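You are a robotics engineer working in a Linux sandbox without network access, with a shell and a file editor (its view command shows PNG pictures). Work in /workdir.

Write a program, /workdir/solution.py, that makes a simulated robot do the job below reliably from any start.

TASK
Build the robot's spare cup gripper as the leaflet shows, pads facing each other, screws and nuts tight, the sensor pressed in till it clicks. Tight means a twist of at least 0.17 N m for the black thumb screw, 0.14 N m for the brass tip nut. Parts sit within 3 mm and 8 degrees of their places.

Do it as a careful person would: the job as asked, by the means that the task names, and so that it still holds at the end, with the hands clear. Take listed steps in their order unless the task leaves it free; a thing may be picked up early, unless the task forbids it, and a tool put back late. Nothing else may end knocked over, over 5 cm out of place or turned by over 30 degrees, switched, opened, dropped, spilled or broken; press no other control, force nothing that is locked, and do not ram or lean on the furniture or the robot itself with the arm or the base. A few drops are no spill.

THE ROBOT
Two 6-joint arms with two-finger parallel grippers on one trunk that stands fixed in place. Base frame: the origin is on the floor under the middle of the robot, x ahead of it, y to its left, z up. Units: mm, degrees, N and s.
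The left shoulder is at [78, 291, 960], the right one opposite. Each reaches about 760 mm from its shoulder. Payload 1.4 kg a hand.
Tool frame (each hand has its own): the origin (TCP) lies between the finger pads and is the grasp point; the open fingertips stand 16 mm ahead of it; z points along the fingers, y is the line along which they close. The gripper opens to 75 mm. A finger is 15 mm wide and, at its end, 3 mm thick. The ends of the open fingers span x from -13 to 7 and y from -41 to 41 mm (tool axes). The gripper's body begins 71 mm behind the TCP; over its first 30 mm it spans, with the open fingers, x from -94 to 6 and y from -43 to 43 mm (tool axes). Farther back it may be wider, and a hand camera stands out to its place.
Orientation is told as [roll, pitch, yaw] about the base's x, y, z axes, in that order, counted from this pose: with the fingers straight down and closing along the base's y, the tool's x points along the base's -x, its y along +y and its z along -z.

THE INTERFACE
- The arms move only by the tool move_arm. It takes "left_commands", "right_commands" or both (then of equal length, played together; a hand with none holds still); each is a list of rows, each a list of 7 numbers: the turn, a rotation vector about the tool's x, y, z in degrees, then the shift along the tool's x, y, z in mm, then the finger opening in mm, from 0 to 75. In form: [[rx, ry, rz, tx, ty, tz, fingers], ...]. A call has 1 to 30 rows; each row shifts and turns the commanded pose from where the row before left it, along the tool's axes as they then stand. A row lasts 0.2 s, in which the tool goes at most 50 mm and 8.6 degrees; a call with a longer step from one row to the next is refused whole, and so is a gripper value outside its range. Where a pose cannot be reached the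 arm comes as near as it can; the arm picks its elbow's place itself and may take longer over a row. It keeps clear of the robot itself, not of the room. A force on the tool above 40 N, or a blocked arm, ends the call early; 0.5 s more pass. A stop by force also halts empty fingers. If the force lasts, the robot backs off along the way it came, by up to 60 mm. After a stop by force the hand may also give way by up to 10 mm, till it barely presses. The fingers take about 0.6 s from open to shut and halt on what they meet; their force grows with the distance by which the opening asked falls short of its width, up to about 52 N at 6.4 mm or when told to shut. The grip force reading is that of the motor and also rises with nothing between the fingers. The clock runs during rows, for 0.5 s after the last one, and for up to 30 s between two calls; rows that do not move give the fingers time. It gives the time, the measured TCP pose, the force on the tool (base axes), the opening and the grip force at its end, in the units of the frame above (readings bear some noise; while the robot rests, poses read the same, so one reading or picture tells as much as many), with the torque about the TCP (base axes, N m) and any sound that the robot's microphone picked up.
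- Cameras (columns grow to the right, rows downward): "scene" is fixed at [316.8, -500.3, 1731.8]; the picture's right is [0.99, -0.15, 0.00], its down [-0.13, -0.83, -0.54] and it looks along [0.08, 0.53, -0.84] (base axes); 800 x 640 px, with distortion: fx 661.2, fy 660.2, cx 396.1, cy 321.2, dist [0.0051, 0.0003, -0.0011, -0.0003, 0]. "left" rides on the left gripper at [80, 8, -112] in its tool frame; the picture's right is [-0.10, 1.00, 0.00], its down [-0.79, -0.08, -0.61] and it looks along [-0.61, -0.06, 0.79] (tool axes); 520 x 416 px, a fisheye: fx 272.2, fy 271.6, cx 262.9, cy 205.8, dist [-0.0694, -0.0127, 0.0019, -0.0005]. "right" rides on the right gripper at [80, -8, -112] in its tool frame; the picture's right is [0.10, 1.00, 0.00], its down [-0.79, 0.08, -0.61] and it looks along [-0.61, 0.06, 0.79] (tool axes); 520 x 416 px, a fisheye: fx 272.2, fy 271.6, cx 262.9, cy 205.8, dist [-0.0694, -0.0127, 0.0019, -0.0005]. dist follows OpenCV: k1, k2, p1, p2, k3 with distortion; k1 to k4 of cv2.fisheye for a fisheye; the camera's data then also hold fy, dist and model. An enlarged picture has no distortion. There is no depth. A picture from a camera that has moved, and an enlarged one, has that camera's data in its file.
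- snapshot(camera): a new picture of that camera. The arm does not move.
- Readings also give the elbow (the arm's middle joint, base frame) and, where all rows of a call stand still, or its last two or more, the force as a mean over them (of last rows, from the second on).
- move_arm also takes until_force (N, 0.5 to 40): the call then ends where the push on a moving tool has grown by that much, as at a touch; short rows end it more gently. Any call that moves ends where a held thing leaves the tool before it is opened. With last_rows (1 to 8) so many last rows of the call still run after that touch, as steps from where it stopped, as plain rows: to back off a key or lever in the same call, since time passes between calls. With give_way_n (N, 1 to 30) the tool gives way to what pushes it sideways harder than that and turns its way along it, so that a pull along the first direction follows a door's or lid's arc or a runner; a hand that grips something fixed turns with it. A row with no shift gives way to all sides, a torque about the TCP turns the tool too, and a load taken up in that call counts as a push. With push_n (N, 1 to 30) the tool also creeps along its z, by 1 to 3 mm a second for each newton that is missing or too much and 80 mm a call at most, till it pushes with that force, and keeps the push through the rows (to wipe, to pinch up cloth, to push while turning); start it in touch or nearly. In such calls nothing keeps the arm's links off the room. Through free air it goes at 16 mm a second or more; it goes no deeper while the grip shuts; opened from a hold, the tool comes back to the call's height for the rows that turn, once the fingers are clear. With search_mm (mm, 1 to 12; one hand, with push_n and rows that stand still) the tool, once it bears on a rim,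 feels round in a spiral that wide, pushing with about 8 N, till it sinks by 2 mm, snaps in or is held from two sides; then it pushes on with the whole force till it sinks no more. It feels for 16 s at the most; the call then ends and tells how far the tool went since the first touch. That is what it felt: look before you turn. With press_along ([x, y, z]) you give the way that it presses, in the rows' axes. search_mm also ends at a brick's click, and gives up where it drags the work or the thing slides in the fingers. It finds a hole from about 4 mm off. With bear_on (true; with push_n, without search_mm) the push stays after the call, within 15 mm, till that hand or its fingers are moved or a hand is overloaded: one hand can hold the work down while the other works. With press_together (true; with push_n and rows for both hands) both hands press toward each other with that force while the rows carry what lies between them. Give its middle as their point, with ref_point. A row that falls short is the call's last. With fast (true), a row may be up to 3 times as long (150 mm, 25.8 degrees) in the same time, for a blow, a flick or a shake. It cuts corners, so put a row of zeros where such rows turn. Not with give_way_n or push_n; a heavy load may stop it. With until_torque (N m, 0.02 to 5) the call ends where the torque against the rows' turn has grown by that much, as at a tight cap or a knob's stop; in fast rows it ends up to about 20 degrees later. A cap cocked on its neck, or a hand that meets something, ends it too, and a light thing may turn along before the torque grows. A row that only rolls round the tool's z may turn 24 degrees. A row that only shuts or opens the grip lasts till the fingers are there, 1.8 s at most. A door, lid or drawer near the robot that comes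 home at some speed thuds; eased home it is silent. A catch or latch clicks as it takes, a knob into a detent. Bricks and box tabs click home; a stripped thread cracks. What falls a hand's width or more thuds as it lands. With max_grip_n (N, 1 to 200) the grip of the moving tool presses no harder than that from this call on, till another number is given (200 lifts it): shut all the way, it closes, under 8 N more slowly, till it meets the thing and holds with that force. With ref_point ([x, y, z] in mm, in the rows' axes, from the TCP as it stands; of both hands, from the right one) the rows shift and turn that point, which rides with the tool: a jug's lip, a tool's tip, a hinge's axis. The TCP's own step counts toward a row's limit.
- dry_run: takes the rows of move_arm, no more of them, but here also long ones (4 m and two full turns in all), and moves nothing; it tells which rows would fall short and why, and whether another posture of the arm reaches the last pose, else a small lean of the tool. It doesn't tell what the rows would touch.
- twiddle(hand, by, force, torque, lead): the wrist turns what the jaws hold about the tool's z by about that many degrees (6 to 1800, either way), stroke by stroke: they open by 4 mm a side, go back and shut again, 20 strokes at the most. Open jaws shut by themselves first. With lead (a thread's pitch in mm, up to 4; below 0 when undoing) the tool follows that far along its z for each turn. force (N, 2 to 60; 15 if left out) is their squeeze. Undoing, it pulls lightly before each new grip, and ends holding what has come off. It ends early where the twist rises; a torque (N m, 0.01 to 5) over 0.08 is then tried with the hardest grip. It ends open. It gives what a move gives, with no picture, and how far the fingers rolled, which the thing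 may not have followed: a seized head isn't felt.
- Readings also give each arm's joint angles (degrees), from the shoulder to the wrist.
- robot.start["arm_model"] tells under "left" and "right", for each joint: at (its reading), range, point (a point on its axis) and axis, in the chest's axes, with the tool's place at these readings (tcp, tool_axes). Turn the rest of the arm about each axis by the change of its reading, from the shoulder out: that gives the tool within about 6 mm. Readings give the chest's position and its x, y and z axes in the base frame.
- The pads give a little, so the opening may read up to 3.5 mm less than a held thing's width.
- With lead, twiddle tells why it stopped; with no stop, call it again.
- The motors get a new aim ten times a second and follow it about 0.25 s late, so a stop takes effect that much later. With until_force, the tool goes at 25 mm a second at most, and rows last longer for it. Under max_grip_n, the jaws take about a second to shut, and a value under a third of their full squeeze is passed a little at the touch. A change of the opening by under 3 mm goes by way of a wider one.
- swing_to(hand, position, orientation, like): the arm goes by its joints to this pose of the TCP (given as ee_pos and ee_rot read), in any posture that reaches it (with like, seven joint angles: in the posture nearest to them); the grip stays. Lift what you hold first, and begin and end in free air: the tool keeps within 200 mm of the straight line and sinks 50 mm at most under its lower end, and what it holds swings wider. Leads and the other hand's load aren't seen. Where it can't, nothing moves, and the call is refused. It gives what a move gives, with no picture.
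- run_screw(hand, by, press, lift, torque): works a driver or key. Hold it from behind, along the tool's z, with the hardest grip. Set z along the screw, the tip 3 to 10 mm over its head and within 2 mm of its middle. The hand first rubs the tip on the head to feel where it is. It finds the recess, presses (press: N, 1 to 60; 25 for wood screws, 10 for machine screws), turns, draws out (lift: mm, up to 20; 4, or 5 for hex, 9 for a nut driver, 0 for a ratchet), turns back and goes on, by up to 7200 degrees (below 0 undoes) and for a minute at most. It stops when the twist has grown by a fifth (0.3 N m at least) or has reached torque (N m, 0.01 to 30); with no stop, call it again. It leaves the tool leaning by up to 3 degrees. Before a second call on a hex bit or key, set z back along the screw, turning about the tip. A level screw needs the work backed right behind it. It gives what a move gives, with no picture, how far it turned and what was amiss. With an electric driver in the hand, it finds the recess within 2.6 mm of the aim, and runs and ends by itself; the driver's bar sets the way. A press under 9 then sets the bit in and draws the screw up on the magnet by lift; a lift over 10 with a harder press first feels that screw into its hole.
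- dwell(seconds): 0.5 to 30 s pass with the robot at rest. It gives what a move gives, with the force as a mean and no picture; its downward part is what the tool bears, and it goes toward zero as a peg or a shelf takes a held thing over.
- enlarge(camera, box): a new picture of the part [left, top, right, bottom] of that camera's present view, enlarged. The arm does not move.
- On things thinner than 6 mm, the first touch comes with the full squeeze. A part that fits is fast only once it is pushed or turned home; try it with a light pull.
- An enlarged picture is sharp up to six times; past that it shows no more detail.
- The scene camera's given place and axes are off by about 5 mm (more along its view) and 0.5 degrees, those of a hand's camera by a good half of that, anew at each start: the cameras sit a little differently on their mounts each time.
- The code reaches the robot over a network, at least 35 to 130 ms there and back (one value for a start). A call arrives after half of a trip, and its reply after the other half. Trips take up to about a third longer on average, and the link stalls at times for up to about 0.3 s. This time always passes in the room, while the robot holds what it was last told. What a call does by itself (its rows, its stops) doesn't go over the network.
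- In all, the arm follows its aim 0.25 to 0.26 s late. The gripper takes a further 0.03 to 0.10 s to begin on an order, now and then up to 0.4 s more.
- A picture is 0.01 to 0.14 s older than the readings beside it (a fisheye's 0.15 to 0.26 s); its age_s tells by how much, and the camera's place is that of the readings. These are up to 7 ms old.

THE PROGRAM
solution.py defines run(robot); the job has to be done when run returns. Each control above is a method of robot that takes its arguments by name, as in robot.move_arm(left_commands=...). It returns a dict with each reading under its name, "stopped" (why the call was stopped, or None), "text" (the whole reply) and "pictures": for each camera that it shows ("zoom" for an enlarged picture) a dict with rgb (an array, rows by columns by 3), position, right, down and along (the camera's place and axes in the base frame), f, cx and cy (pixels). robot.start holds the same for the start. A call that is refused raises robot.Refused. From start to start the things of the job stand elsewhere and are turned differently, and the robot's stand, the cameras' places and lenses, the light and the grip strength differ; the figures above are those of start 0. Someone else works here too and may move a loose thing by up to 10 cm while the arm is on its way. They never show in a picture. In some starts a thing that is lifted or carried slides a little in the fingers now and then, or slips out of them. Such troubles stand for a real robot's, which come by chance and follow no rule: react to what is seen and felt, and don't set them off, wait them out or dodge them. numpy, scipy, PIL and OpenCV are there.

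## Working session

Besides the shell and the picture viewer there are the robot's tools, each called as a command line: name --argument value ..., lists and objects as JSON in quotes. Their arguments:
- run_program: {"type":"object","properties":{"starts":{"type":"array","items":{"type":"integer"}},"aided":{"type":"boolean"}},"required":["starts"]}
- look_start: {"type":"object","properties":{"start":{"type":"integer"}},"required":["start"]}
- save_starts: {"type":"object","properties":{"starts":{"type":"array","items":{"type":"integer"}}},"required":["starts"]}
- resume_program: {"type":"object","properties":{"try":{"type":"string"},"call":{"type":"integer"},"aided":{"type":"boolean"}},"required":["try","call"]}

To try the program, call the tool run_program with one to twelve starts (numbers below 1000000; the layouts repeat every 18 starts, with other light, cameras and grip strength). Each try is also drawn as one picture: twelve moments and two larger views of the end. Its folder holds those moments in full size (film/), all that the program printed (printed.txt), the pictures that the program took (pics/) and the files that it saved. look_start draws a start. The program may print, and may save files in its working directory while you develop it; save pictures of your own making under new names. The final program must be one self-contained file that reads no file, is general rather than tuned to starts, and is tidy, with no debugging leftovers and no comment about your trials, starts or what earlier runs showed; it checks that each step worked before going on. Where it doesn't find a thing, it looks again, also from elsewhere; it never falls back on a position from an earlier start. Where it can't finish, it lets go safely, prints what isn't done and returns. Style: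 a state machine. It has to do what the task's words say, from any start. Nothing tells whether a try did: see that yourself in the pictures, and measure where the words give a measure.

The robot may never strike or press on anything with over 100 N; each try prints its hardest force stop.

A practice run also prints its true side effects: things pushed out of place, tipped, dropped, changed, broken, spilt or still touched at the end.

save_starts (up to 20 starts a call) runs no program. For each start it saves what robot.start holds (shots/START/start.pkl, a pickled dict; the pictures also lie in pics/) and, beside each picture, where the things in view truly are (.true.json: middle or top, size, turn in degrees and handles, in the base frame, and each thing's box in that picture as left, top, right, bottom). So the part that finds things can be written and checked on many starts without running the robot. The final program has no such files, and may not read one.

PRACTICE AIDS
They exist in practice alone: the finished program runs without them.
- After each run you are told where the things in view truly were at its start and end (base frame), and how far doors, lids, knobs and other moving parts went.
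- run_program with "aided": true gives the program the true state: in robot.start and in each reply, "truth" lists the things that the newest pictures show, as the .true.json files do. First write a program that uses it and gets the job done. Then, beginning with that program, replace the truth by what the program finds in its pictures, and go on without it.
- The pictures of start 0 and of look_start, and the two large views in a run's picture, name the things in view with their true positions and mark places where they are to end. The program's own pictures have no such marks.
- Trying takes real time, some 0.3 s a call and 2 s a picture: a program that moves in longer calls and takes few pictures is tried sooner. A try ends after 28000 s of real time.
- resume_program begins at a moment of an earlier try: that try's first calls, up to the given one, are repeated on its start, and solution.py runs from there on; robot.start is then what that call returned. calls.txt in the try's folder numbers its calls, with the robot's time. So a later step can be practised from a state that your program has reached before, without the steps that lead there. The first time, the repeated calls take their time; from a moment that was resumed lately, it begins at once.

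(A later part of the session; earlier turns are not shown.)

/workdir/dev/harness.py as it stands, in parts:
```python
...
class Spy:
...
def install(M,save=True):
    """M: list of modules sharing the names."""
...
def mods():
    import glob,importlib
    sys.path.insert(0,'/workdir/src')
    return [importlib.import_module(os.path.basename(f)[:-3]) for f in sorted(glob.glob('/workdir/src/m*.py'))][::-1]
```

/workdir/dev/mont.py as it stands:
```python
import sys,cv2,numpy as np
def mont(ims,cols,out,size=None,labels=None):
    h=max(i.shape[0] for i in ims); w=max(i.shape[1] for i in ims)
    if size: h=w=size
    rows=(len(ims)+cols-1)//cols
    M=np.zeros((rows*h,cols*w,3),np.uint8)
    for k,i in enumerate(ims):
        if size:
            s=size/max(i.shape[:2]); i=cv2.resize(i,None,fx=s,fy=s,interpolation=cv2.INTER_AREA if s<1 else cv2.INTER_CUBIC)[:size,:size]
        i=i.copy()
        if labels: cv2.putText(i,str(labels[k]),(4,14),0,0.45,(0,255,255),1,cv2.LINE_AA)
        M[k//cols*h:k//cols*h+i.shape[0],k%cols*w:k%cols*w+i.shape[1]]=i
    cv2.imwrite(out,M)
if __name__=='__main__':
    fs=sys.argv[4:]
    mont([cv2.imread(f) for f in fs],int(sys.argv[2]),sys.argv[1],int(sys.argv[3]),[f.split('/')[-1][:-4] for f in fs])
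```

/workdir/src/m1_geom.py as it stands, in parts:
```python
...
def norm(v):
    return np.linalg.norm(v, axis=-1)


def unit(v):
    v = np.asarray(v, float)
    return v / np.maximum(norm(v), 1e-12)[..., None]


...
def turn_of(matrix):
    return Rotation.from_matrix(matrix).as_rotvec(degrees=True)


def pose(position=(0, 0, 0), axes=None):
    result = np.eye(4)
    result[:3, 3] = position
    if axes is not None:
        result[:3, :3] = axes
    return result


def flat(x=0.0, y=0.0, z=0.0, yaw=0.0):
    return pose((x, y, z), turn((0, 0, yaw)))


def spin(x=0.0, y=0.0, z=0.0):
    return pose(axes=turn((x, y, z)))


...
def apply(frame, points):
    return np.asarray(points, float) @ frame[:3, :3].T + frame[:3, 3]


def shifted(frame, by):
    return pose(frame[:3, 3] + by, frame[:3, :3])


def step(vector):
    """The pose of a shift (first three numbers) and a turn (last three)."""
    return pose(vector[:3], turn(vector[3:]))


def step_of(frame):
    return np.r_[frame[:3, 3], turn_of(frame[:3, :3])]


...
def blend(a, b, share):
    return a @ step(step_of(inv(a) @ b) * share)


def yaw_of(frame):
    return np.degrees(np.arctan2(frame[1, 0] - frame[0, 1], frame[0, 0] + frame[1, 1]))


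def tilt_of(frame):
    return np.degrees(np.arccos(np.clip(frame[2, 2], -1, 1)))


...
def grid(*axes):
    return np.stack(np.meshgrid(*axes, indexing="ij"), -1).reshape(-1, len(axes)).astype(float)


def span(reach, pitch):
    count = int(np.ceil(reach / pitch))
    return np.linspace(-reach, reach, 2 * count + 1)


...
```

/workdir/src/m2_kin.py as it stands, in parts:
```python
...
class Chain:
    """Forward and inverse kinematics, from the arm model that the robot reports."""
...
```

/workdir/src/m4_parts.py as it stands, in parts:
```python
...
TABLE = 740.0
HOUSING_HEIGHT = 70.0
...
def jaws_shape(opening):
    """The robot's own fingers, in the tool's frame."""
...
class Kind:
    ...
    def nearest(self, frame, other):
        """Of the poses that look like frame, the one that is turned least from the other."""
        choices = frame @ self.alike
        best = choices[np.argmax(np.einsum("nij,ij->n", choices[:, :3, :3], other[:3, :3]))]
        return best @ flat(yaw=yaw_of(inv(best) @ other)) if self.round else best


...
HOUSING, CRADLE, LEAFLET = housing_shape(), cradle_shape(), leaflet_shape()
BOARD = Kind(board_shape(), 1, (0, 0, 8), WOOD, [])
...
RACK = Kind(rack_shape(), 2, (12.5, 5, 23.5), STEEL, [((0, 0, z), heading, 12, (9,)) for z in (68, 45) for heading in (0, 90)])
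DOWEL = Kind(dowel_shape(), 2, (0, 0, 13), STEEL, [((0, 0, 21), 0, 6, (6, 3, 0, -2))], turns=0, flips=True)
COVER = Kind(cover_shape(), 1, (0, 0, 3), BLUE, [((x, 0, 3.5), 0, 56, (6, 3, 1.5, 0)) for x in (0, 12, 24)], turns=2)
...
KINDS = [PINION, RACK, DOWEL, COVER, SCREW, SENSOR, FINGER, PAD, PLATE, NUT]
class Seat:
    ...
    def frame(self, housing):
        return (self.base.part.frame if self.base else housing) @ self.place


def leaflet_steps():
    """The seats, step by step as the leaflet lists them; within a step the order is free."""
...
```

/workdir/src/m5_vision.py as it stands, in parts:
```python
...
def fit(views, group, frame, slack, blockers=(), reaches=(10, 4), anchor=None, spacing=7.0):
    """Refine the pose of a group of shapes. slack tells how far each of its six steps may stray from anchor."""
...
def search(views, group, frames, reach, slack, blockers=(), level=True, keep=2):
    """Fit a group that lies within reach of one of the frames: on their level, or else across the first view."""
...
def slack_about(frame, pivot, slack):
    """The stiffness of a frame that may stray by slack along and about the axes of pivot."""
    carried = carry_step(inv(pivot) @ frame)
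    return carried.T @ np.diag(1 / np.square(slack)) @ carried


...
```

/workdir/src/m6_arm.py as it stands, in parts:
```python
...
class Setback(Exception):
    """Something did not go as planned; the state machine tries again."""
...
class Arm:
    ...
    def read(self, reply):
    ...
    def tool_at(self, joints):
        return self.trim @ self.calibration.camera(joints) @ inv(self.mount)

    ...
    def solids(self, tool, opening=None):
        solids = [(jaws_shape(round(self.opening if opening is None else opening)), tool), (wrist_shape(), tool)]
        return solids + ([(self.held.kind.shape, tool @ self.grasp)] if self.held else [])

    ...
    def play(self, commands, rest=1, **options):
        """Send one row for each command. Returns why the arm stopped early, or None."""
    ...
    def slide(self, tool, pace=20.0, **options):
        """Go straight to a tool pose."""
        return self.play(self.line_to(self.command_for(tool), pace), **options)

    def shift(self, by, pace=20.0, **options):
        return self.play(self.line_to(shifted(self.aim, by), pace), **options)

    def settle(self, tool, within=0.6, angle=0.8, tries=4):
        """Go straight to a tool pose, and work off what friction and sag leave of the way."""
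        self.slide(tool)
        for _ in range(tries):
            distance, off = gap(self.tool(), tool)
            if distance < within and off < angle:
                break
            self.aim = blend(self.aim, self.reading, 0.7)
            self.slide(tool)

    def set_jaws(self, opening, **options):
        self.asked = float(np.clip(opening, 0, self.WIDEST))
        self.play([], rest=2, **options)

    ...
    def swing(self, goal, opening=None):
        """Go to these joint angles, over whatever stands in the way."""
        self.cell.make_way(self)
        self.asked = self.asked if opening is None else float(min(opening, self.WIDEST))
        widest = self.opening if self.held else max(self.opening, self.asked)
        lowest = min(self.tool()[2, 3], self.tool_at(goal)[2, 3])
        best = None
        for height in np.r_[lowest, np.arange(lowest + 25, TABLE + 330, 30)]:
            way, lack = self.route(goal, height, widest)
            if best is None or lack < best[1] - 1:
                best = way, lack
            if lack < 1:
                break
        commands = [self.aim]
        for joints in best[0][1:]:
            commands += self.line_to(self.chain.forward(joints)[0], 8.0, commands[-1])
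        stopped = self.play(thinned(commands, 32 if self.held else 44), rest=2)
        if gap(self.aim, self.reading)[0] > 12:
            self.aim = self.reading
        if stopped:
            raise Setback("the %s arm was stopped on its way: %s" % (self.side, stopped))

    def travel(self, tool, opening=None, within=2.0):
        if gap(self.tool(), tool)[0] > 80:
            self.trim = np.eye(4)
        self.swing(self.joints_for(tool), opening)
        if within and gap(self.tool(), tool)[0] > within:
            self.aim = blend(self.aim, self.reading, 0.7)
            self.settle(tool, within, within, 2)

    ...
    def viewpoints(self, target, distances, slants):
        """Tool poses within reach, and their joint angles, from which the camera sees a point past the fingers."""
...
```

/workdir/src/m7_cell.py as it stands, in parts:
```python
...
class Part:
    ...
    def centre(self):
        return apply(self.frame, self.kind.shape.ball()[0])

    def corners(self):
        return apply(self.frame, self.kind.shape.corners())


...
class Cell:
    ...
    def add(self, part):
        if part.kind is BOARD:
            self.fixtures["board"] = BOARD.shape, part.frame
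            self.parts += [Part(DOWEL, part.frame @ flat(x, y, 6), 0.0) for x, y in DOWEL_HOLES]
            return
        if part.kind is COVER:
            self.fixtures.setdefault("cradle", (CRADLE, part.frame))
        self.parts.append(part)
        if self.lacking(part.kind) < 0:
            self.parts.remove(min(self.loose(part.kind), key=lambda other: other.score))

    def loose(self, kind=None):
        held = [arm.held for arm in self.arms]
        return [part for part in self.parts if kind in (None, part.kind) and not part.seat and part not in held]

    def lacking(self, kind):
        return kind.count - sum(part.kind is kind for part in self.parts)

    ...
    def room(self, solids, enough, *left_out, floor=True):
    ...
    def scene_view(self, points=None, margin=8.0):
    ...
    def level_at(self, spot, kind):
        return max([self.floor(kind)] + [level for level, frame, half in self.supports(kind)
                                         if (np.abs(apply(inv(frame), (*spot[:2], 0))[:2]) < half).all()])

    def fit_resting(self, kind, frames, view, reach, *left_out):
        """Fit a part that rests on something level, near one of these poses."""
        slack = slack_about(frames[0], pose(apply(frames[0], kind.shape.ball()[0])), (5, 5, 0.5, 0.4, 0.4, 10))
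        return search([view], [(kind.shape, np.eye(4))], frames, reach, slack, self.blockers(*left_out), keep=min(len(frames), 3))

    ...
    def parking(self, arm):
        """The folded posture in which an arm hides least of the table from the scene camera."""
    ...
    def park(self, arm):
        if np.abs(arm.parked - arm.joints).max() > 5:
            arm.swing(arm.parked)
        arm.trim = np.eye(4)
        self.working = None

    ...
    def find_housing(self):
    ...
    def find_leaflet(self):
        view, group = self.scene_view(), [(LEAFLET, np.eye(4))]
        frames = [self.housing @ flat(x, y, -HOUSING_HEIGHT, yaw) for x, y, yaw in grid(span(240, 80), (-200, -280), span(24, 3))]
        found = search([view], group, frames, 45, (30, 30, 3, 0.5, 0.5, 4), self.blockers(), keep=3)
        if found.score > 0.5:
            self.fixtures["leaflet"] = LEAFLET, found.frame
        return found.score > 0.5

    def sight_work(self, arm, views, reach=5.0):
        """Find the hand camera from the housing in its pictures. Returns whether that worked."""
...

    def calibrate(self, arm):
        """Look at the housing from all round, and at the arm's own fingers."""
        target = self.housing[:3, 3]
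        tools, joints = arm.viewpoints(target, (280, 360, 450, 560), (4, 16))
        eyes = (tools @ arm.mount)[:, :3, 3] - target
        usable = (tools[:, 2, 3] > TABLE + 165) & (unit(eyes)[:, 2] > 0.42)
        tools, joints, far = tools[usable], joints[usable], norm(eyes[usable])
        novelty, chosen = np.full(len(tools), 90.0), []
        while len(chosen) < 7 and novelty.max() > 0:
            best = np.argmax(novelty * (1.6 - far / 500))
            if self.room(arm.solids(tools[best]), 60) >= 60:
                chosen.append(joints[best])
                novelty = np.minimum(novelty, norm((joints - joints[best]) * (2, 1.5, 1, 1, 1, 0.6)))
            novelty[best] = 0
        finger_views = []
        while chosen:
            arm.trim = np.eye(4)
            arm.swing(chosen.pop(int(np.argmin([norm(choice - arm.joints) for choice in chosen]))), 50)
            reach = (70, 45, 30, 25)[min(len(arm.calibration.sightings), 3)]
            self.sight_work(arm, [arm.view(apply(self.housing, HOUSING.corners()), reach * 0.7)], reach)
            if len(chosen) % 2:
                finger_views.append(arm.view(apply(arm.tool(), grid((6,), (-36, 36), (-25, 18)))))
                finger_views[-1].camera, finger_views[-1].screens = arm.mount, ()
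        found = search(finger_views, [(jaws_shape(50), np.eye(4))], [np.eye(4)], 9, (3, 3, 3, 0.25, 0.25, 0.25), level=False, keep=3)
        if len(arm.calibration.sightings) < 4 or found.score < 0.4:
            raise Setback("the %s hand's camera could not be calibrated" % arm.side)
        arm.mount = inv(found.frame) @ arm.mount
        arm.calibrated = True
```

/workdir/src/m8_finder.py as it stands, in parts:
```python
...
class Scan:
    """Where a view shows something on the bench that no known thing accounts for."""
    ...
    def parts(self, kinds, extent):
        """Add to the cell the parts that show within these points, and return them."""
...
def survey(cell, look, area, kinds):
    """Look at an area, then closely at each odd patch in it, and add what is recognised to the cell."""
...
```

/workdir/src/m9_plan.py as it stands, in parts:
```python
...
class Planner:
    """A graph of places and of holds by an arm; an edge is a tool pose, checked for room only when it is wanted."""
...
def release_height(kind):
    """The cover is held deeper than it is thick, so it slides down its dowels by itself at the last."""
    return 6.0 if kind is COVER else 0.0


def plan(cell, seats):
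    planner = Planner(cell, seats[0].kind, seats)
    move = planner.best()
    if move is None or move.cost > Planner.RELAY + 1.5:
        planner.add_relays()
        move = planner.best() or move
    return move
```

```bash
cd /workdir && python - <<'E'
s=open('src/m6_arm.py').read()
i=s.index("    def settle("); j=s.index("    def set_jaws")
s=s[:i]+'''    def settle(self, tool, within=0.6, angle=0.9, tries=4, point=(0, 0, 10), pace=15.0):
        """Go straight to a tool pose, and work off what friction and sag leave of the way for a point of the tool."""
        self.slide(tool, pace)
        for _ in range(tries):
            miss = apply(tool, point) - apply(self.tool(), point)
            if gap(self.tool(), tool)[1] > angle:
                self.aim = blend(self.aim, self.reading, 0.7)
                self.slide(tool)
                angle += 0.3
            elif norm(miss * (1, 1, 0.6)) > within:
                self.aim = shifted(self.aim, -0.85 * miss)
                self.shift(0.85 * miss)
            else:
                break

'''+s[j:]
s=s.replace('''        best = None
        for height in np.r_[lowest,''','''        if norm((self.tool() - self.tool_at(goal))[:2, 3]) > 60:
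            hanging = self.tool()[2, 3] - min(apply(frame, shape.corners())[:, 2].min() for shape, frame in self.solids(self.tool()))
            lowest = max(lowest, TABLE + RACK.height + 12 + hanging)
        best = None
        for height in np.r_[lowest,''')
open('src/m6_arm.py','w').write(s)
E
cat > src/ma_skills.py <<'E'
from m9_plan import *
def log(*a): pass


# ----------------------------------------------------------------------------
# Carrying out one move
# ----------------------------------------------------------------------------

class Handling:
    def __init__(self, cell, move):
        self.cell, self.move = cell, move
        self.arm, self.part, self.kind, self.hold, self.seat = move.arm, move.part, move.part.kind, move.hold, move.seat
        self.group = [(self.kind.shape, np.eye(4))]

    # Picking up

    def grip_pose(self, rise=0.0):
        """The tool's pose for the planned hold, on the part as it was last seen."""
        seen = self.kind.nearest(self.part.frame, self.move.start)
        axes = flat(yaw=yaw_of(seen @ inv(self.move.start))) @ self.move.start @ self.hold.tool
        return pose((seen @ self.hold.tool)[:3, 3] + UP * rise, axes[:3, :3])

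    def headroom(self, tool):
        """How far the tool has to rise till its fingertips are over the part."""
        return self.part.corners()[:, 2].max() - apply(tool, jaws_shape(self.hold.width).corners())[:, 2].min()

    def recognise(self):
        """Look anew at whatever lies where the part is thought to be."""
        cell, part = self.cell, self.part
        view = self.arm.view(part.corners(), 30)
        if self.kind is not DOWEL:
            cell.parts.remove(part)
            around = part.centre() + grid((-45, 45), (-45, 45), (0,))
            kinds = [kind for kind in KINDS if kind is not DOWEL and (cell.loose(kind) or cell.lacking(kind))]
            for seen in Scan(cell, view, part.centre()).parts(kinds, np.vstack([around, part.corners()])):
                if norm(seen.centre() - part.centre()) > 15:
                    raise Setback("the %s has been moved" % seen.kind.name)
                if seen.kind is not self.kind or gap(self.kind.nearest(seen.frame, part.frame), part.frame)[1] > 10:
                    raise Setback("the %s lies otherwise than was thought" % seen.kind.name)
                cell.parts.remove(seen)
                part.frame = seen.frame
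            cell.parts.append(part)
        if not self.refit(view, 12 if self.kind is DOWEL else 8):
            cell.parts.remove(part)
            raise Setback("the %s is not where it was seen" % self.kind.name)

    def refit(self, view, reach):
        part, group = self.part, list(self.group)
        blockers = self.cell.blockers(part)
        if self.cell.level_at(part.centre(), DOWEL) > TABLE:
            group.append((BOARD.shape, inv(part.frame) @ self.cell.fixtures["board"][1]))
            blockers = [blocker for blocker in blockers if blocker[0] is not BOARD.shape]
        slack = slack_about(part.frame, pose(part.centre()), (reach, reach, reach / 3, 0.5, 0.5, 3))
        found = search([view], group, [part.frame], reach, slack, blockers)
        if found.score > 0.4:
            part.frame = found.frame
            if len(group) > 1:
                self.cell.fixtures["board"] = BOARD.shape, found.frame @ group[1][1]
        return found.score > 0.4

    def holding(self):
        return max(1.2, self.hold.width - 5) < self.arm.opening < self.hold.width + 2

    def pick(self):
        arm, part = self.arm, self.part
        lift = self.headroom(self.grip_pose()) + 16
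        arm.travel(self.grip_pose(lift), self.hold.width + 2 * Planner.SIDE_ROOM)
        self.recognise()
        arm.settle(self.grip_pose(lift - 10), 1.5)
        arm.settle(self.grip_pose(4), 1.0)
        self.refit(arm.view(part.corners(), 25 if self.kind is DOWEL else 8), 4)
        arm.settle(self.grip_pose())
        astray = step_of(inv(arm.tool()) @ self.kind.nearest(part.frame, self.move.start) @ self.hold.tool)
        log('astray', astray)
        arm.set_jaws(0, max_grip_n=200)
        if not self.holding():
            arm.set_jaws(self.hold.width + 2 * Planner.SIDE_ROOM)
            arm.shift(UP * lift)
            raise Setback("the jaws did not close on the %s" % self.kind.name)
        arm.held, arm.grasp = part, step(astray * (1, 0, 1, 0, 1, 0)) @ inv(self.hold.tool)
        arm.play([shifted(arm.aim, UP * rise) for rise in (2, 5, 9, 15, 25, 38)])
        self.check_held()

    def check_held(self):
        if not self.holding():
            raise Setback("the %s slipped out of the jaws" % self.kind.name)

    # Looking at the held part

    def held_frame(self):
        return self.arm.tool() @ self.arm.grasp

    def sight_held(self, views, reach):
        """Find the part between the jaws, in which it may have slid or swung."""
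        arm, tool = self.arm, self.arm.tool()
        pivot = tool @ flat(z=10)
        blockers = self.cell.blockers(self.part)
        slack = slack_about(self.held_frame(), pivot, (reach / 3, 0.4, reach / 3, 0.7, reach / 2, 1.5))
        found = fit(views, self.group, self.held_frame(), slack, blockers, (8, 4))
        if found.score < 0.5:
            frames = [pivot @ spin(y=pitch) @ inv(pivot) @ self.held_frame() for pitch in span(30, 6)]
            slack = slack_about(self.held_frame(), pivot, (4, 0.6, 4, 1, 6, 2))
            found = max(found, search(views, self.group, frames, 8, slack, blockers, level=False, keep=3), key=lambda f: f.score)
        if found.score > 0.33:
            log('grasp change', step_of(inv(pivot) @ found.frame @ inv(self.held_frame()) @ pivot))
            arm.grasp = inv(tool) @ found.frame
        return found.score > 0.33

    def sight(self, reach=2.0):
        """Measure anew where the hand, the held part and its seat are."""
        self.check_held()
        cell, arm = self.cell, self.arm
        along = np.clip(apply(inv(cell.housing), self.goal()[:3, 3])[0], -80, 80)
        points = np.vstack([apply(cell.housing, grid((along - 36, along + 36), (-28, 28), (0,))),
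                            apply(self.held_frame(), self.kind.shape.corners())])
        views = [arm.view(points, reach + 2), cell.scene_view(points)]
        if not cell.sight_work(arm, views[:1], reach + 3) and not cell.sight_work(arm, views[:1], 15):
            log('NO HOUSING')
        seen = self.sight_held(views, reach)
        if self.seat.base:
            cell.sight_tower(self.seat.base, views)
        return seen

    # Putting in

    def goal(self, height=0.0):
        return shifted(self.kind.nearest(self.seat.frame(self.cell.housing), self.move.end), UP * height)

    def foot(self):
        """The end of the part that goes in first, in its own frame."""
        return UP * self.kind.height * (self.move.end[2, 2] < 0)

    def offset(self):
        return apply(self.held_frame(), self.foot()) - apply(self.goal(), self.foot())

    def bring(self, height, within, tries=4):
        self.arm.settle(self.goal(height) @ inv(self.arm.grasp), within, 0.9, tries, apply(self.arm.grasp, self.foot()), 6.0)

    def align(self, height):
        """Hover with the part's foot right over its seat."""
        for _ in range(4):
            self.bring(height, 0.4, 5)
            self.sight()
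            log('align', self.offset(), turn_of((self.held_frame() @ inv(self.goal()))[:3, :3]))
            if norm(self.offset()[:2]) < 0.55 and gap(self.held_frame(), self.goal())[1] < 1.8:
                break

    def sink(self, height):
        """Go down to this height; returns by how much the part is held up."""
        arm = self.arm
        arm.shift(UP * (height - self.offset()[2]), 2.0 if self.offset()[2] - height < 12 else 4.0, until_force=16)
        log('sink', height, self.offset(), arm.force)
        self.check_held()
        return self.offset()[2] - height

    def insert(self):
        arm, bottom = self.arm, release_height(self.kind)
        arm.travel(self.goal(self.seat.entries[0] + 14) @ inv(arm.grasp))
        self.sight(5.0)
        for entry in self.seat.entries:
            for attempt in range(5):
                self.align(entry + 2.5)
                if self.sink(entry - 4.5) < 2:
                    break
                arm.shift(UP * 6, 3.0)
            else:
                raise Setback("the %s does not go in" % self.kind.name)
        self.sink(bottom - (0 if bottom else 1.5) if self.seat.fastened else self.seat.entries[-1] - 7)

    def release(self):
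        arm = self.arm
        self.part.frame, arm.held = self.held_frame(), None
        arm.set_jaws(self.hold.width + Planner.SIDE_ROOM)
        arm.shift(UP * (self.headroom(arm.tool()) + 12), 6.0)

    def set_down(self):
        """Lay the part on the table, to be taken up again in another way."""
        arm, end = self.arm, self.move.end
        arm.travel(shifted(end, UP * 25) @ inv(arm.grasp))
        self.check_held()
        self.sight_held([arm.view(apply(self.held_frame(), self.kind.shape.corners()))], 4.0)
        arm.settle(shifted(end, UP * 7) @ inv(arm.grasp), 1.5)
        arm.shift(UP * -14, 1.0, until_force=4)
        self.release()
E
cat > src/mb_job.py <<'E'
from ma_skills import *


# ----------------------------------------------------------------------------
# The job as a state machine: each state returns the next one
# ----------------------------------------------------------------------------

class Job:
    def __init__(self, robot):
        self.cell = Cell(robot)
        self.steps = leaflet_steps()
        self.handling = None
        self.setbacks = 0

    def run(self, state=None):
        state = state or self.locate
        while state:
            try:
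                state = self.enter(state)
            except (Setback, self.cell.robot.Refused) as trouble:
                print("Setback:", trouble)
                log("SETBACK", trouble)
                self.setbacks += 1
                state = self.recover if self.setbacks < 4 else None

    def enter(self, state):
        return state()

    def locate(self):
        """Find the housing and the leaflet, moving the arms out of the scene camera's way as needed."""
        cell = self.cell
        for heading in (-45, -100, -15):
            for arm in cell.arms:
                arm.parked[0] = heading
                cell.park(arm)
            if cell.find_housing():
                break
        else:
            raise Setback("the housing is not to be seen")
        for arm in cell.arms:
            arm.parked = cell.parking(arm)
            cell.park(arm)
        cell.find_leaflet()
        return self.take_stock

    def take_stock(self):
        cell = self.cell
        wanted = lambda: [kind for kind in KINDS if cell.lacking(kind) > 0]
        if "board" not in cell.fixtures:
            survey(cell, cell.scene_view, cell.area(-560, 560), [BOARD, COVER])
        kinds = wanted()
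        for x in (-380, 0, 380):
            survey(cell, cell.scene_view, cell.area(x - 200, x + 200), kinds)
        cell.prune()
        for x, y in [(x, y) for x in (0, -200, 200, -400, 400) for y in (-90, 90)]:
            if not wanted():
                break
            spot = apply(cell.housing, (x, y, -HOUSING_HEIGHT))
            arm = cell.look_down_on(spot)
            if arm:
                survey(cell, arm.view, spot + grid((-130, 130), (-130, 130), (0,)), wanted())
                cell.prune()
        log('stock', [(p.kind.name, p.frame[:2, 3].round(), int(tilt_of(p.frame)), round(p.score, 2)) for p in cell.loose()])
        return self.choose

    def choose(self):
        cell = self.cell
        seats = next((free for step in self.steps if (free := [seat for seat in step if not seat.part])), None)
        if not seats:
            return self.finish
        if not cell.loose(seats[0].kind):
            raise Setback("no %s is in sight" % seats[0].kind.name)
        move = plan(cell, seats)
        if move is None:
            raise Setback("no arm can bring the %s to its seat" % seats[0].kind.name)
        log('PLAN', move.part.kind.name, move.arm.side, 'cost %.1f' % move.cost, 'lean', 180 - tilt_of(move.end @ move.hold.tool), move.seat is not None)
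        if not move.arm.calibrated:
            cell.calibrate(move.arm)
        self.handling = Handling(cell, move)
        return self.pick

    def pick(self):
        self.handling.pick()
        return self.insert if self.handling.seat else self.relay

    def relay(self):
        self.handling.set_down()
        return self.choose

    def insert(self):
        self.handling.insert()
        return self.let_go if self.handling.seat.fastened else self.fasten

    def fasten(self):
        return self.let_go

    def let_go(self):
        handling = self.handling
        handling.release()
        part, seat = handling.part, handling.seat
        part.seat, seat.part, part.frame = seat, part, seat.frame(self.cell.housing)
        points = np.vstack([part.corners(), apply(self.cell.housing, grid((-30, 30), (-28, 28), (0,))) + (part.frame - self.cell.housing)[:3, 3] * (1, 1, 0)])
        views = [handling.arm.view(points), self.cell.scene_view(points)]
        self.cell.sight_work(handling.arm, views[:1])
        found = fit(views, handling.group, part.frame, np.array([2, 2, 2, 2, 2, 4.0]), self.cell.blockers(part))
        log('SEATED', part.kind.name, round(found.score, 2), step_of(inv(part.frame) @ found.frame))
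        self.setbacks = 0
        return self.choose

    def recover(self):
        for arm in self.cell.arms:
            if arm.held:
                return None
        self.cell.prune()
        return self.take_stock if any(self.cell.lacking(kind) > 0 for kind in KINDS) else self.choose

    def finish(self):
        for arm in self.cell.arms:
            self.cell.park(arm)


def run(robot):
    Job(robot).run()
E
python - <<'E'
s=open('/workdir/src/m7_cell.py').read()
s=s.replace('''        if self.lacking(part.kind) < 0:
            self.parts.remove(min(self.loose(part.kind), key=lambda other: other.score))
''','''
    def prune(self):
        """Where more of a kind have been seen than the kit holds, forget those that show least clearly now."""
        for kind in KINDS:
            for part in self.loose(kind) * (self.lacking(kind) < 0):
                found = self.fit_resting(kind, [part.frame], self.scene_view(part.corners(), 20), 6.0, part)
                if found.count > 40 and found.score < 0.4:
                    part.score = found.score
            while self.lacking(kind) < 0:
                self.parts.remove(min(self.loose(kind), key=lambda part: part.score))

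    def area(self, x0, x1):
        return apply(self.housing, grid((x0, x1), (-220, 190), (-HOUSING_HEIGHT, -20)))
''')
s=s.replace('''    def calibrate(self, arm):''','''    def sight_tower(self, seat, views):
        """Find a rack anew, with all that it carries: it can slide in the housing."""
        rack = seat.base or seat
        tower = [part for part in self.parts if part.seat and rack in (part.seat, part.seat.base, getattr(part.seat.base, "base", None))]
        before = rack.part.frame
        group = [(part.kind.shape, inv(before) @ part.frame) for part in tower]
        found = fit(views, group, before, np.array([3, 0.4, 0.3, 0.7, 0.5, 0.7]), self.blockers(*tower), anchor=rack.frame(self.housing))
        if found.score > 0.35:
            for part in tower:
                part.frame = found.frame @ inv(before) @ part.frame

    def look_down_on(self, spot):
        """Bring a hand's camera over a spot; returns that arm, or None."""
        for arm in sorted(self.arms, key=lambda arm: norm(spot - arm.chain.base)):
            tools, joints = arm.viewpoints(spot, (330, 400, 480), (4, 16))
            steep = unit((tools @ arm.mount)[:, :3, 3] - spot)[:, 2] - 0.001 * np.abs(joints - Chain.SQUARE)[:, 4:].sum(1)
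            for k in np.argsort(-steep)[:40]:
                if steep[k] > 0.55 and tools[k, 2, 3] > TABLE + 140 and self.room(arm.solids(tools[k], 75), 35) >= 35:
                    if not arm.calibrated:
                        self.calibrate(arm)
                    arm.travel(tools[k], Arm.WIDEST, 0)
                    return arm
        return None

    def calibrate(self, arm):''')
open('/workdir/src/m7_cell.py','w').write(s)
s=open('/workdir/dev/harness.py').read()
s+='''
def drive(robot,resume=None,stop=None,hook=None):
    """Run the job with logging and checkpoints. resume: run folder whose checkpoint at this clock is loaded."""
    import glob,traceback
    M=mods(); install(M); m=M[0]; spy=Spy(robot)
    for x in M: x.log=log
    fixed={'robot':spy}
    for k in m.KINDS+[m.BOARD]: fixed['k'+k.name]=k; fixed['s'+k.name]=k.shape
    for s in (m.HOUSING,m.CRADLE,m.LEAFLET): fixed['s'+s.name]=s
    ids={id(v):k for k,v in fixed.items()}
    class P(pickle.Pickler):
        def persistent_id(s,o): return ids.get(id(o))
    class U(pickle.Unpickler):
        def persistent_load(s,k): return fixed[k]
    def enter(job,state):
        h=job.handling; nm=state.__name__; kind=h.kind.name if h and nm not in('choose','take_stock') else ''
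        log('STATE',nm,kind,'real %.0f'%(time.time()-S['t0']))
        for lens in [job.cell.lens]+[a.lens for a in job.cell.arms]: lens['rgb']=np.zeros(np.shape(lens['rgb'])[:2]+(0,))
        with open('ck_%d_%.1f.pkl'%(S['n'],S['clock']),'wb') as f: P(f).dump((job,nm,S['n']))
        if stop and stop(job,nm,kind): return None
        return state()
    m.Job.enter=enter; state=None
    if robot.start.get('clock',1)>0:
        job,nm,S['n']=U(open(glob.glob('/workdir/runs/%s/ck_%d_*.pkl'%resume)[0],'rb')).load(); state=getattr(job,nm)
    else: job=m.Job(spy)
    try: hook(job,m) if hook else job.run(state)
    except Exception: log(traceback.format_exc()); print(traceback.format_exc()[-600:])
    print('seated',sum(bool(s.part) for st in job.steps for s in st),'real %.0f'%(time.time()-S['t0']))
'''
open('/workdir/dev/harness.py','w').write(s)
E
cat > solution.py <<'E'
import sys; sys.path.insert(0,'/workdir/dev')
from harness import *
def run(robot): drive(robot)
E
```

```text
(no output)
```

run_program --starts '[0,104]'

```text
start 0: the program ran to its end; ended at 184 s after 204 calls; force stops 0; side effects: gripper pinion is still touched; picture: runs/012_start0/film.png
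truly, at the start (base frame, mm): brass pinion middle [582.0, 383.0, 745.0], turned 159.0 degrees; blue cover middle [380.0, 412.0, 755.0], turned -108.0 degrees; jaw rack middle [506.0, 322.0, 786.0], turned -5.0 degrees; steel dowel middle [345.0, -47.0, 759.0], turned -90.0 degrees; white finger middle [602.0, -27.0, 768.0], turned -149.0 degrees; orange pad middle [590.0, -313.0, 762.0], turned 102.0 degrees; grey tip plate middle [343.0, 100.0, 744.0], turned -174.0 degrees; jaw rack middle [589.0, 526.0, 786.0], turned 101.0 degrees; steel dowel middle [344.0, -97.0, 759.0], turned -90.0 degrees; white finger middle [579.0, -192.0, 768.0], turned -102.0 degrees; orange pad middle [515.0, -313.0, 762.0], turned 151.0 degrees; grey tip plate middle [387.0, 27.0, 744.0], turned -143.0 degrees; cup sensor middle [587.0, 118.0, 750.0], turned -161.0 degrees; black thumb screw middle [589.0, 227.0, 758.0], turned 81.0 degrees; brass tip nut middle [573.0, -100.0, 747.0], turned -66.0 degrees; black thumb screw middle [472.0, -29.0, 758.0], turned 167.0 degrees
truly, at the end (base frame, mm): brass pinion middle [480.0, 150.0, 813.0], turned 90.0 degrees; blue cover middle [380.0, 412.0, 755.0], turned -108.0 degrees; jaw rack middle [506.0, 322.0, 786.0], turned -5.0 degrees; steel dowel middle [345.0, -47.0, 759.0], turned -90.0 degrees; white finger middle [602.0, -27.0, 768.0], turned -149.0 degrees; orange pad middle [590.0, -313.0, 762.0], turned 102.0 degrees; grey tip plate middle [343.0, 100.0, 744.0], turned -174.0 degrees; jaw rack middle [589.0, 526.0, 786.0], turned 101.0 degrees; steel dowel middle [344.0, -97.0, 759.0], turned -90.0 degrees; white finger middle [579.0, -192.0, 768.0], turned -102.0 degrees; orange pad middle [515.0, -313.0, 762.0],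 turned 151.0 degrees; grey tip plate middle [387.0, 27.0, 744.0], turned -143.0 degrees; cup sensor middle [587.0, 118.0, 750.0], turned -161.0 degrees; black thumb screw middle [589.0, 227.0, 758.0], turned 81.0 degrees; brass tip nut middle [573.0, -100.0, 747.0], turned -66.0 degrees; black thumb screw middle [472.0, -29.0, 758.0], turned 167.0 degrees
Setback: the pinion does not go in
seated 0 real 226

start 104: the program ran to its end; ended at 177 s after 200 calls; force stops 0; side effects: gripper rack0 is still touched; picture: runs/012_start104/film.png
truly, at the start (base frame, mm): brass pinion middle [375.0, 558.0, 745.0], turned 25.0 degrees; blue cover middle [40.0, 576.0, 755.0], turned -51.0 degrees; jaw rack middle [152.0, 675.0, 786.0], turned -91.0 degrees; steel dowel middle [326.0, 227.0, 759.0], turned -41.0 degrees; white finger middle [200.0, 363.0, 768.0], turned 106.0 degrees; orange pad middle [569.0, 255.0, 762.0], turned 23.0 degrees; grey tip plate middle [499.0, 416.0, 744.0], turned 36.0 degrees; jaw rack middle [345.0, 603.0, 786.0], turned 45.0 degrees; steel dowel middle [364.0, 194.0, 759.0], turned -41.0 degrees; white finger middle [495.0, 259.0, 768.0], turned -36.0 degrees; orange pad middle [598.0, 210.0, 762.0], turned -143.0 degrees; grey tip plate middle [263.0, 336.0, 744.0], turned 22.0 degrees; cup sensor middle [559.0, 404.0, 750.0], turned 53.0 degrees; black thumb screw middle [585.0, 320.0, 758.0], turned -54.0 degrees; brass tip nut middle [484.0, 361.0, 747.0], turned -48.0 degrees; black thumb screw middle [651.0, 338.0, 758.0], turned 101.0 degrees
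truly, at the end (base frame, mm): brass pinion middle [304.0, 446.0, 805.0], turned 45.0 degrees; blue cover middle [40.0, 576.0, 755.0], turned -51.0 degrees; jaw rack middle [315.0, 426.0, 857.0], turned -45.0 degrees; steel dowel middle [326.0, 227.0, 759.0], turned -41.0 degrees; white finger middle [200.0, 363.0, 768.0], turned 106.0 degrees; orange pad middle [569.0, 255.0, 762.0], turned 23.0 degrees; grey tip plate middle [499.0, 416.0, 744.0], turned 36.0 degrees; jaw rack middle [345.0, 603.0, 786.0], turned 45.0 degrees; steel dowel middle [364.0, 194.0, 759.0], turned -41.0 degrees; white finger middle [495.0, 259.0, 768.0], turned -36.0 degrees; orange pad middle [598.0, 210.0, 762.0], turned -143.0 degrees; grey tip plate middle [263.0, 336.0, 744.0], turned 22.0 degrees; cup sensor middle [559.0, 404.0, 750.0], turned 53.0 degrees; black thumb screw middle [585.0, 320.0, 758.0], turned -54.0 degrees; brass tip nut middle [484.0, 361.0, 747.0], turned -48.0 degrees; black thumb screw middle [651.0, 338.0, 758.0], turned 101.0 degrees
Setback: the jaw rack does not go in
seated 1 real 217
```

```bash
cd /workdir && cat > dev/lg.sh <<'E'
#!/bin/bash
# lg.sh 012s0 from to [grep pattern]
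d=$(ls -d /workdir/runs/${1/s/_start})
awk -v a=$2 -v b=$3 '$1>=a && $1<=b' $d/log.txt | grep -E "${4:-.}" | sed -E 's/ T \[[^]]*\]//; s/ +/ /g; s/\[ /[/g; s/ \]/]/g; s/ [0-9.]+s$//; s/'"'"'//g; s/^ ?([0-9]+) [0-9.]+ /\1 /' | cut -c1-${W:-170}
E
chmod +x dev/lg.sh; grep -E "STATE|PLAN" runs/012_start0/log.txt; n=$(grep "STATE pick" runs/012_start0/log.txt | awk '{print $1}'); dev/lg.sh 012s0 $n $((n+62))
```

```text
   0    0.0 STATE locate  real 0
   7    9.6 STATE take_stock  real 9
 108   94.7 STATE choose  real 137
 108   94.7 PLAN pinion left cost 2.2 lean 19.99999999999997 True
 108   94.7 STATE pick pinion real 137
 123  115.3 STATE insert pinion real 151
 204  183.7 STATE recover pinion real 226
108 stock [(cover, array([374., 425.]), 0, np.float64(0.76)), (finger, array([579., -180.]), 0, np.float64(0.84)), (finger, array([598., -12.]), 0, np.float64(0.86)), (pa
108 STATE choose real 137
108 PLAN pinion left cost 2.2 lean 19.99999999999997 True
108 STATE pick pinion real 137
109 r 15 swing<park [214.2 -411.4 990.8] F [1.2 -0.1 1.2] op 75.1 0.0 
110 l 16 swing<travel [579.1 377.8 783.] F [-1.3 -0.2 0.5] op 32.5 0.1 
111 l 2 settle<travel [578.5 378. 779.8] F [-3.4 -0.3 0.7] op 32.5 0.0 
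112 fit pinion fit_resting<identify [(l, 112)] score 0.82 n 106 d [-0.24 0.3 0.24 0.15 -0.17 2.14]
112 fit pinion fit_resting<identify [(l, 112)] score 0.37 n 69 d [-1.51 0.06 -0.15 -0.02 0.02 -1.16]
112 fit tip nut fit_resting<identify [(l, 112)] score 0.20 n 143 d [-0.17 -0.34 -0.38 -0.12 0.2 -1.35]
112 fit tip nut fit_resting<identify [(l, 112)] score 0.21 n 155 d [1.3 -0.45 0.09 0.01 0.03 -2.32]
112 fit tip nut fit_resting<identify [(l, 112)] score 0.28 n 140 d [0.73 0.24 -0.06 -0.1 0. -4.51]
112 fit tip nut fit_resting<identify [(l, 112)] score 0.24 n 137 d [-2.18 0.36 0.23 -0.01 0.02 4.72]
112 fit pinion refit<recognise [(l, 112)] score 0.83 n 106 d [-0.3 -0.1 0.31 0.1 -0.03 0.04]
113 l 2 settle<pick [580.2 379.5 771.8] F [-0.2 0.6 0.6] op 32.5 0.0 
114 l 2 settle<pick [580.3 379.8 770.4] F [-0.1 0.3 1.5] op 32.5 0.0 
115 l 2 settle<pick [580. 380.2 760.7] F [-1. -0.9 1.2] op 32.5 0.0 
116 fit pinion refit<pick [(l, 116)] score 0.89 n 148 d [-0.06 1.36 0.03 0.15 -0.03 0.18]
117 l 2 settle<pick [580.4 380.5 755.9] F [-2.5 -0.3 2.2] op 32.5 0.1 
118 l 2 settle<pick [580.5 380.9 756.2] F [-3.8 -0.8 2.1] op 32.5 0.0 
119 l 2 settle<pick [580.3 381.2 756.7] F [0.2 -2.6 3.7] op 32.5 0.1 
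120 l 2 settle<pick [580.3 381.2 756.8] F [1.1 -2.4 2.3] op 32.5 0.1 
121 l 2 settle<pick [580.2 381.5 757.1] F [3.1 -1.7 1.6] op 32.2 0.1 
121 astray [-0.12 0.45 -0.06 -0.97 -0.36 0.35]
122 l 2 set_jaws<pick [579.9 384.9 756.7] F [-2.3 -0.1 0.4] op 17.4 51.6 {max_grip_n: 200} 
123 l 7 pick<pick [579.7 385.4 790.9] F [2.3 0.3 -1.] op 17.4 51.6 
123 STATE insert pinion real 151
124 l 18 swing<travel [477. 158.6 840.] F [-0.8 -0.7 0.5] op 17.4 51.7 
125 l 2 settle<travel [478.8 155.9 839.7] F [-3.6 1.2 0.2] op 17.4 52.1 
126 l 2 settle<travel [477.7 153.3 839.8] F [1. -0.3 1.] op 17.4 51.9 
128 fit housing sight_work<sight [(l, 127)] score 0.94 n 338 d [-0.52 -1.2 -0.64 -0.02 0. -0.15]
128 fit pinion sight_held<sight [(l, 127), (s, 128)] score 0.68 n 55 d [0.28 -0.4 0.39 0.2 -0.18 -0.41]
128 grasp change [-0.58 -0.12 -0.21 -0.11 0.01 0.48]
129 l 4 settle<bring [475. 152.1 830.1] F [0.1 0.8 1.] op 17.4 52.2 
130 l 2 settle<bring [475.5 151.9 827.9] F [-1.3 0.3 0.6] op 17.4 52.3 
131 l 2 settle<bring [475.5 152.3 827.5] F [-1.7 1. -0.2] op 17.4 52.4 
132 l 2 settle<bring [476.2 152.7 827.4] F [-2.7 0.1 -0.2] op 17.4 51.4 
133 l 2 settle<bring [477.1 152.6 828.] F [-2.2 0.2 -0.7] op 17.4 51.7 
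134 l 2 settle<bring [477.1 152.4 828.2] F [-0.1 0.4 0.5] op 17.4 51.8 
136 fit housing sight_work<sight [(l, 135)] score 0.95 n 393 d [0.45 1.61 0.12 -0.05 -0.02 0.27]
136 fit pinion sight_held<sight [(l, 135), (s, 136)] score 0.72 n 56 d [0.03 -0.01 0.07 -0.04 -0.07 0.1]
136 grasp change [-0.04 0.01 -0.06 -0.05 -0.07 -0.09]
136 align [0.65 -1.61 11.38] [0.38 -0.16 -0.61]
137 l 2 settle<bring [477.4 153.3 828.3] F [-1.4 0.2 0.1] op 17.4 52.0 
138 l 2 settle<bring [476.3 154.4 827.2] F [1. -0.8 1.] op 17.4 52.1 
139 l 2 settle<bring [476. 154.4 827.2] F [1.9 0.2 -0.5] op 17.4 52.2 
140 l 2 settle<bring [476.6 153.8 827.9] F [-0.5 -0.4 -0.6] op 17.4 52.0 
142 fit housing sight_work<sight [(l, 141)] score 0.95 n 392 d [0.23 0.61 0.27 0.02 -0.07 0.01]
142 fit pinion sight_held<sight [(l, 141), (s, 142)] score 0.72 n 56 d [-0.05 0.03 -0.03 0.03 0.03 0.02]
142 grasp change [0.05 -0.02 0.01 -0.01 0.05 -0.02]
142 align [-0.15 -0.77 10.78] [0.46 0.01 -0.51]
143 l 2 settle<bring [476.8 153.9 828.] F [-0.7 0.3 -0.7] op 17.4 52.2 
144 l 2 settle<bring [477.5 154.2 828.9] F [-0.2 0.9 -1.] op 17.4 52.3 
145 l 2 settle<bring [477.3 154.2 829.] F [2.1 0.8 -0.5] op 17.4 51.9 
146 l 2 settle<bring [475.1 155.1 827.6] F [0.5 -1.2 -0.4] op 17.4 51.9 
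147 l 2 settle<bring [476.9 154.7 828.7] F [-1. 0.5 -1.3] op 17.4 52.1 
149 fit housing sight_work<sight [(l, 148)] score 0.95 n 389 d [0.33 0.43 -0.01 -0.02 -0.02 0.01]
149 fit pinion sight_held<sight [(l, 148), (s, 149)] score 0.69 n 56 d [-0.01 0.01 0.03 -0.01 -0.04 0.01]
149 grasp change [0.01 0. -0.03 -0.02 -0.04 -0.]
149 align [-0.18 -0.28 11.63] [0.47 -0.01 -0.41]
150 l 5 sink<insert [475.7 154.4 826.3] F [0.3 0.2 0.8] op 17.4 51.8 {until_force: 16} 
150 sink 4.5 [-1.42 -0.6 9.2] [0.3 0.2 0.8]
151 l 3 insert<insert [476.9 154.4 827.8] F [-1.2 -0.4 -1.2] op 17.4 51.3 
152 l 2 settle<bring [477.4 154.4 828.7] F [0.2 0.4 -0.3] op 17.4 52.1 
153 l 2 settle<bring [477.4 155.1 828.8] F [0.9 -0.1 -1.] op 17.4 52.2 
154 l 2 settle<bring [477.3 154.9 828.7] F [1.1 0.1 -0.3] op 17.4 51.9 
156 fit housing sight_work<sight [(l, 155)] score 0.95 n 384 d [-0.26 0.02 0.01 -0.03 0.02 0.03]
156 fit pinion sight_held<sight [(l, 155), (s, 156)] score 0.72 n 56 d [-0.01 0.02 0.02 -0.01 -0.01 0.04]
156 grasp change [0.01 0.01 -0.03 -0.02 -0.01 -0.03]
156 align [0.49 -0.09 11.67] [0.43 -0.11 -0.3]
157 l 5 sink<insert [475.1 155.5 824.7] F [-1.6 0.3 1.1] op 17.4 52.3 {until_force: 16} 
157 sink 4.5 [-1.76 0.51 7.62] [-1.6 0.3 1.1]
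158 l 4 insert<insert [476.8 155. 827.4] F [-0.7 0.3 -0.9] op 17.4 51.9 
159 l 2 settle<bring [476.6 155.2 828.2] F [0.8 0. -0.2] op 17.4 51.8 
161 fit housing sight_work<sight [(l, 160)] score 0.95 n 387 d [0.08 -0.14 0.65 -0.06 -0.03 -0.01]
161 fit pinion sight_held<sight [(l, 160), (s, 161)] score 0.72 n 56 d [0.05 0.01 0.07 -0.02 -0.04 -0.02]
161 grasp change [-0.04 0.04 -0.06 -0. -0.04 0.02]
161 align [-0.25 0.33 10.59] [0.4 -0.06 -0.34]
162 l 5 sink<insert [474. 155.9 825.1] F [0.3 -0.6 3.7] op 17.4 51.4 {until_force: 16} 
162 sink 4.5 [-2.95 1.05 7.41] [0.3 -0.6 3.7]
163 l 4 insert<insert [475. 155.9 827.1] F [-0.3 -0.6 -1.6] op 17.4 51.4 
164 l 2 settle<bring [475.1 155.9 827.2] F [0.2 0. -0.6] op 17.4 51.7 
165 l 2 settle<bring [477.5 154.2 830.7] F [-0.7 0.5 -1.] op 17.4 52.0 
166 l 2 settle<bring [477.9 154.8 830.7] F [1.2 0.3 -0.1] op 17.4 52.0 
167 l 2 settle<bring [474.4 155.6 828.] F [2.6 -1.8 -0.6] op 17.4 52.0 
168 l 2 settle<bring [478.9 153.8 831.3] F [-1.7 1.1 -0.3] op 17.4 51.6 
169 l 2 settle<bring [476.9 155.5 829.4] F [1.1 -0.4 -0.3] op 17.4 51.6 
```

```bash
cd /workdir && dev/lg.sh 012s104 0 999 "STATE|PLAN| align | sink [0-9-]|SEATED|astray|SETB|stock"; dev/lg.sh 012s0 0 108 "swing|SETB" | wc -l; grep " stock" runs/012_start0/log.txt | sed 's/np.float64//g; s/array//g'; python dev/sf.py 012s104 4 450 190:200 && cp view/m.png view/m2.png
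```

```text
0 STATE locate real 0
7 STATE take_stock real 10
43 stock [(dowel, array([330., 217.]), 0, 0.0), (dowel, array([367., 184.]), 0, 0.0), (cover, array([46., 566.]), 0, np.float64(0.83)), (finger, array([502., 246.]), 0, n
43 STATE choose real 61
43 PLAN pinion left cost 0.9 lean 0.0 True
60 STATE pick pinion real 85
71 astray [-0.03 0.27 0.28 -0.13 0.09 0.02]
73 STATE insert pinion real 97
83 align [0.66 -0.05 10.13] [-0.28 -0.32 0.1]
89 align [0.66 -0.1 11.51] [-0.23 -0.49 -0.01]
94 align [0.2 -0.55 11.63] [-0.43 -0.32 -0.02]
97 align [0.17 -0.26 11.68] [-0.51 -0.38 0.08]
98 sink 4.5 [-0.12 -0.41 6.18] [-0.3 0.4 0.6]
99 sink -1.5 [0.21 -0.73 -0.33] [1.9 0.6 7.9]
99 STATE let_go pinion real 120
103 SEATED pinion 0.6 [0.25 0.21 0.29 0.36 0.01 0.13]
103 STATE choose real 124
103 PLAN jaw rack left cost 0.1 lean 0.0 True
103 STATE pick jaw rack real 124
111 astray [-0.08 0.12 -0. -0.74 -0.05 -0.63]
113 STATE insert jaw rack real 133
124 align [0.49 -0.85 11.93] [-0.45 -0.26 -0.66]
127 align [0.18 -0.05 11.87] [-0.43 -0.28 -0.51]
128 sink 5.5 [-1.22 -0.67 9.05] [3.2 0.1 11.9]
134 align [0. 0.34 12.35] [-0.28 -0.41 -0.51]
135 sink 5.5 [0.1 0.49 9.43] [-0.6 -0.1 0.1]
144 align [-0.63 0.19 12.08] [-0.32 -0.47 -0.44]
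152 align [-0.38 0.82 12.92] [-0.18 -0.5 -0.31]
157 align [-0.15 -0.45 12.72] [-0.1 -0.36 -0.15]
158 sink 5.5 [-1.29 -1.53 9.15] [0.9 0.2 8.5]
167 align [0.77 -0.04 12.68] [-0.18 -0.25 -0.1]
175 align [0.25 0.67 12.71] [-0.1 -0.33 0.07]
183 align [-2.63 -0.43 11.24] [-0.26 0.01 -0.]
191 align [-0.14 0.48 12.45] [-0.2 -0.24 -0.]
192 sink 5.5 [0.18 0.61 8.14] [-0.2 -0.4 0.3]
198 align [0.18 0.5 12.43] [-0.21 -0.28 -0.05]
199 sink 5.5 [-2.72 -0.21 9.17] [1.6 2. 8.]
200 SETBACK the jaw rack does not go in
200 STATE recover jaw rack real 217
23
 108   94.7 stock [('cover', ([374., 425.]), 0, (0.76)), ('finger', ([ 579., -180.]), 0, (0.84)), ('finger', ([598., -12.]), 0, (0.86)), ('pad', ([ 592., -297.]), 0, (0.77)), ('pad', ([ 518., -297.]), 0, (0.75)), ('tip plate', ([381.,  38.]), 0, (0.81)), ('tip nut', ([ 508., -215.]), 0, (0.55)), ('tip nut', ([573., -84.]), 0, (0.54)), ('thumb screw', ([471., -13.]), 0, (0.67)), ('tip plate', ([ 311., -376.]), 89, (0.86)), ('jaw rack', ([537., 340.]), 0, (0.59)), ('sensor', ([585., 135.]), 0, (0.84)), ('thumb screw', ([586., 244.]), 0, (0.54)), ('pinion', ([577., 400.]), 0, (0.65)), ('jaw rack', ([569., 576.]), 0, (0.65)), ('dowel', ([353., 106.]), 90, (0.42)), ('dowel', ([327., 124.]), 89, (0.43))]
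```

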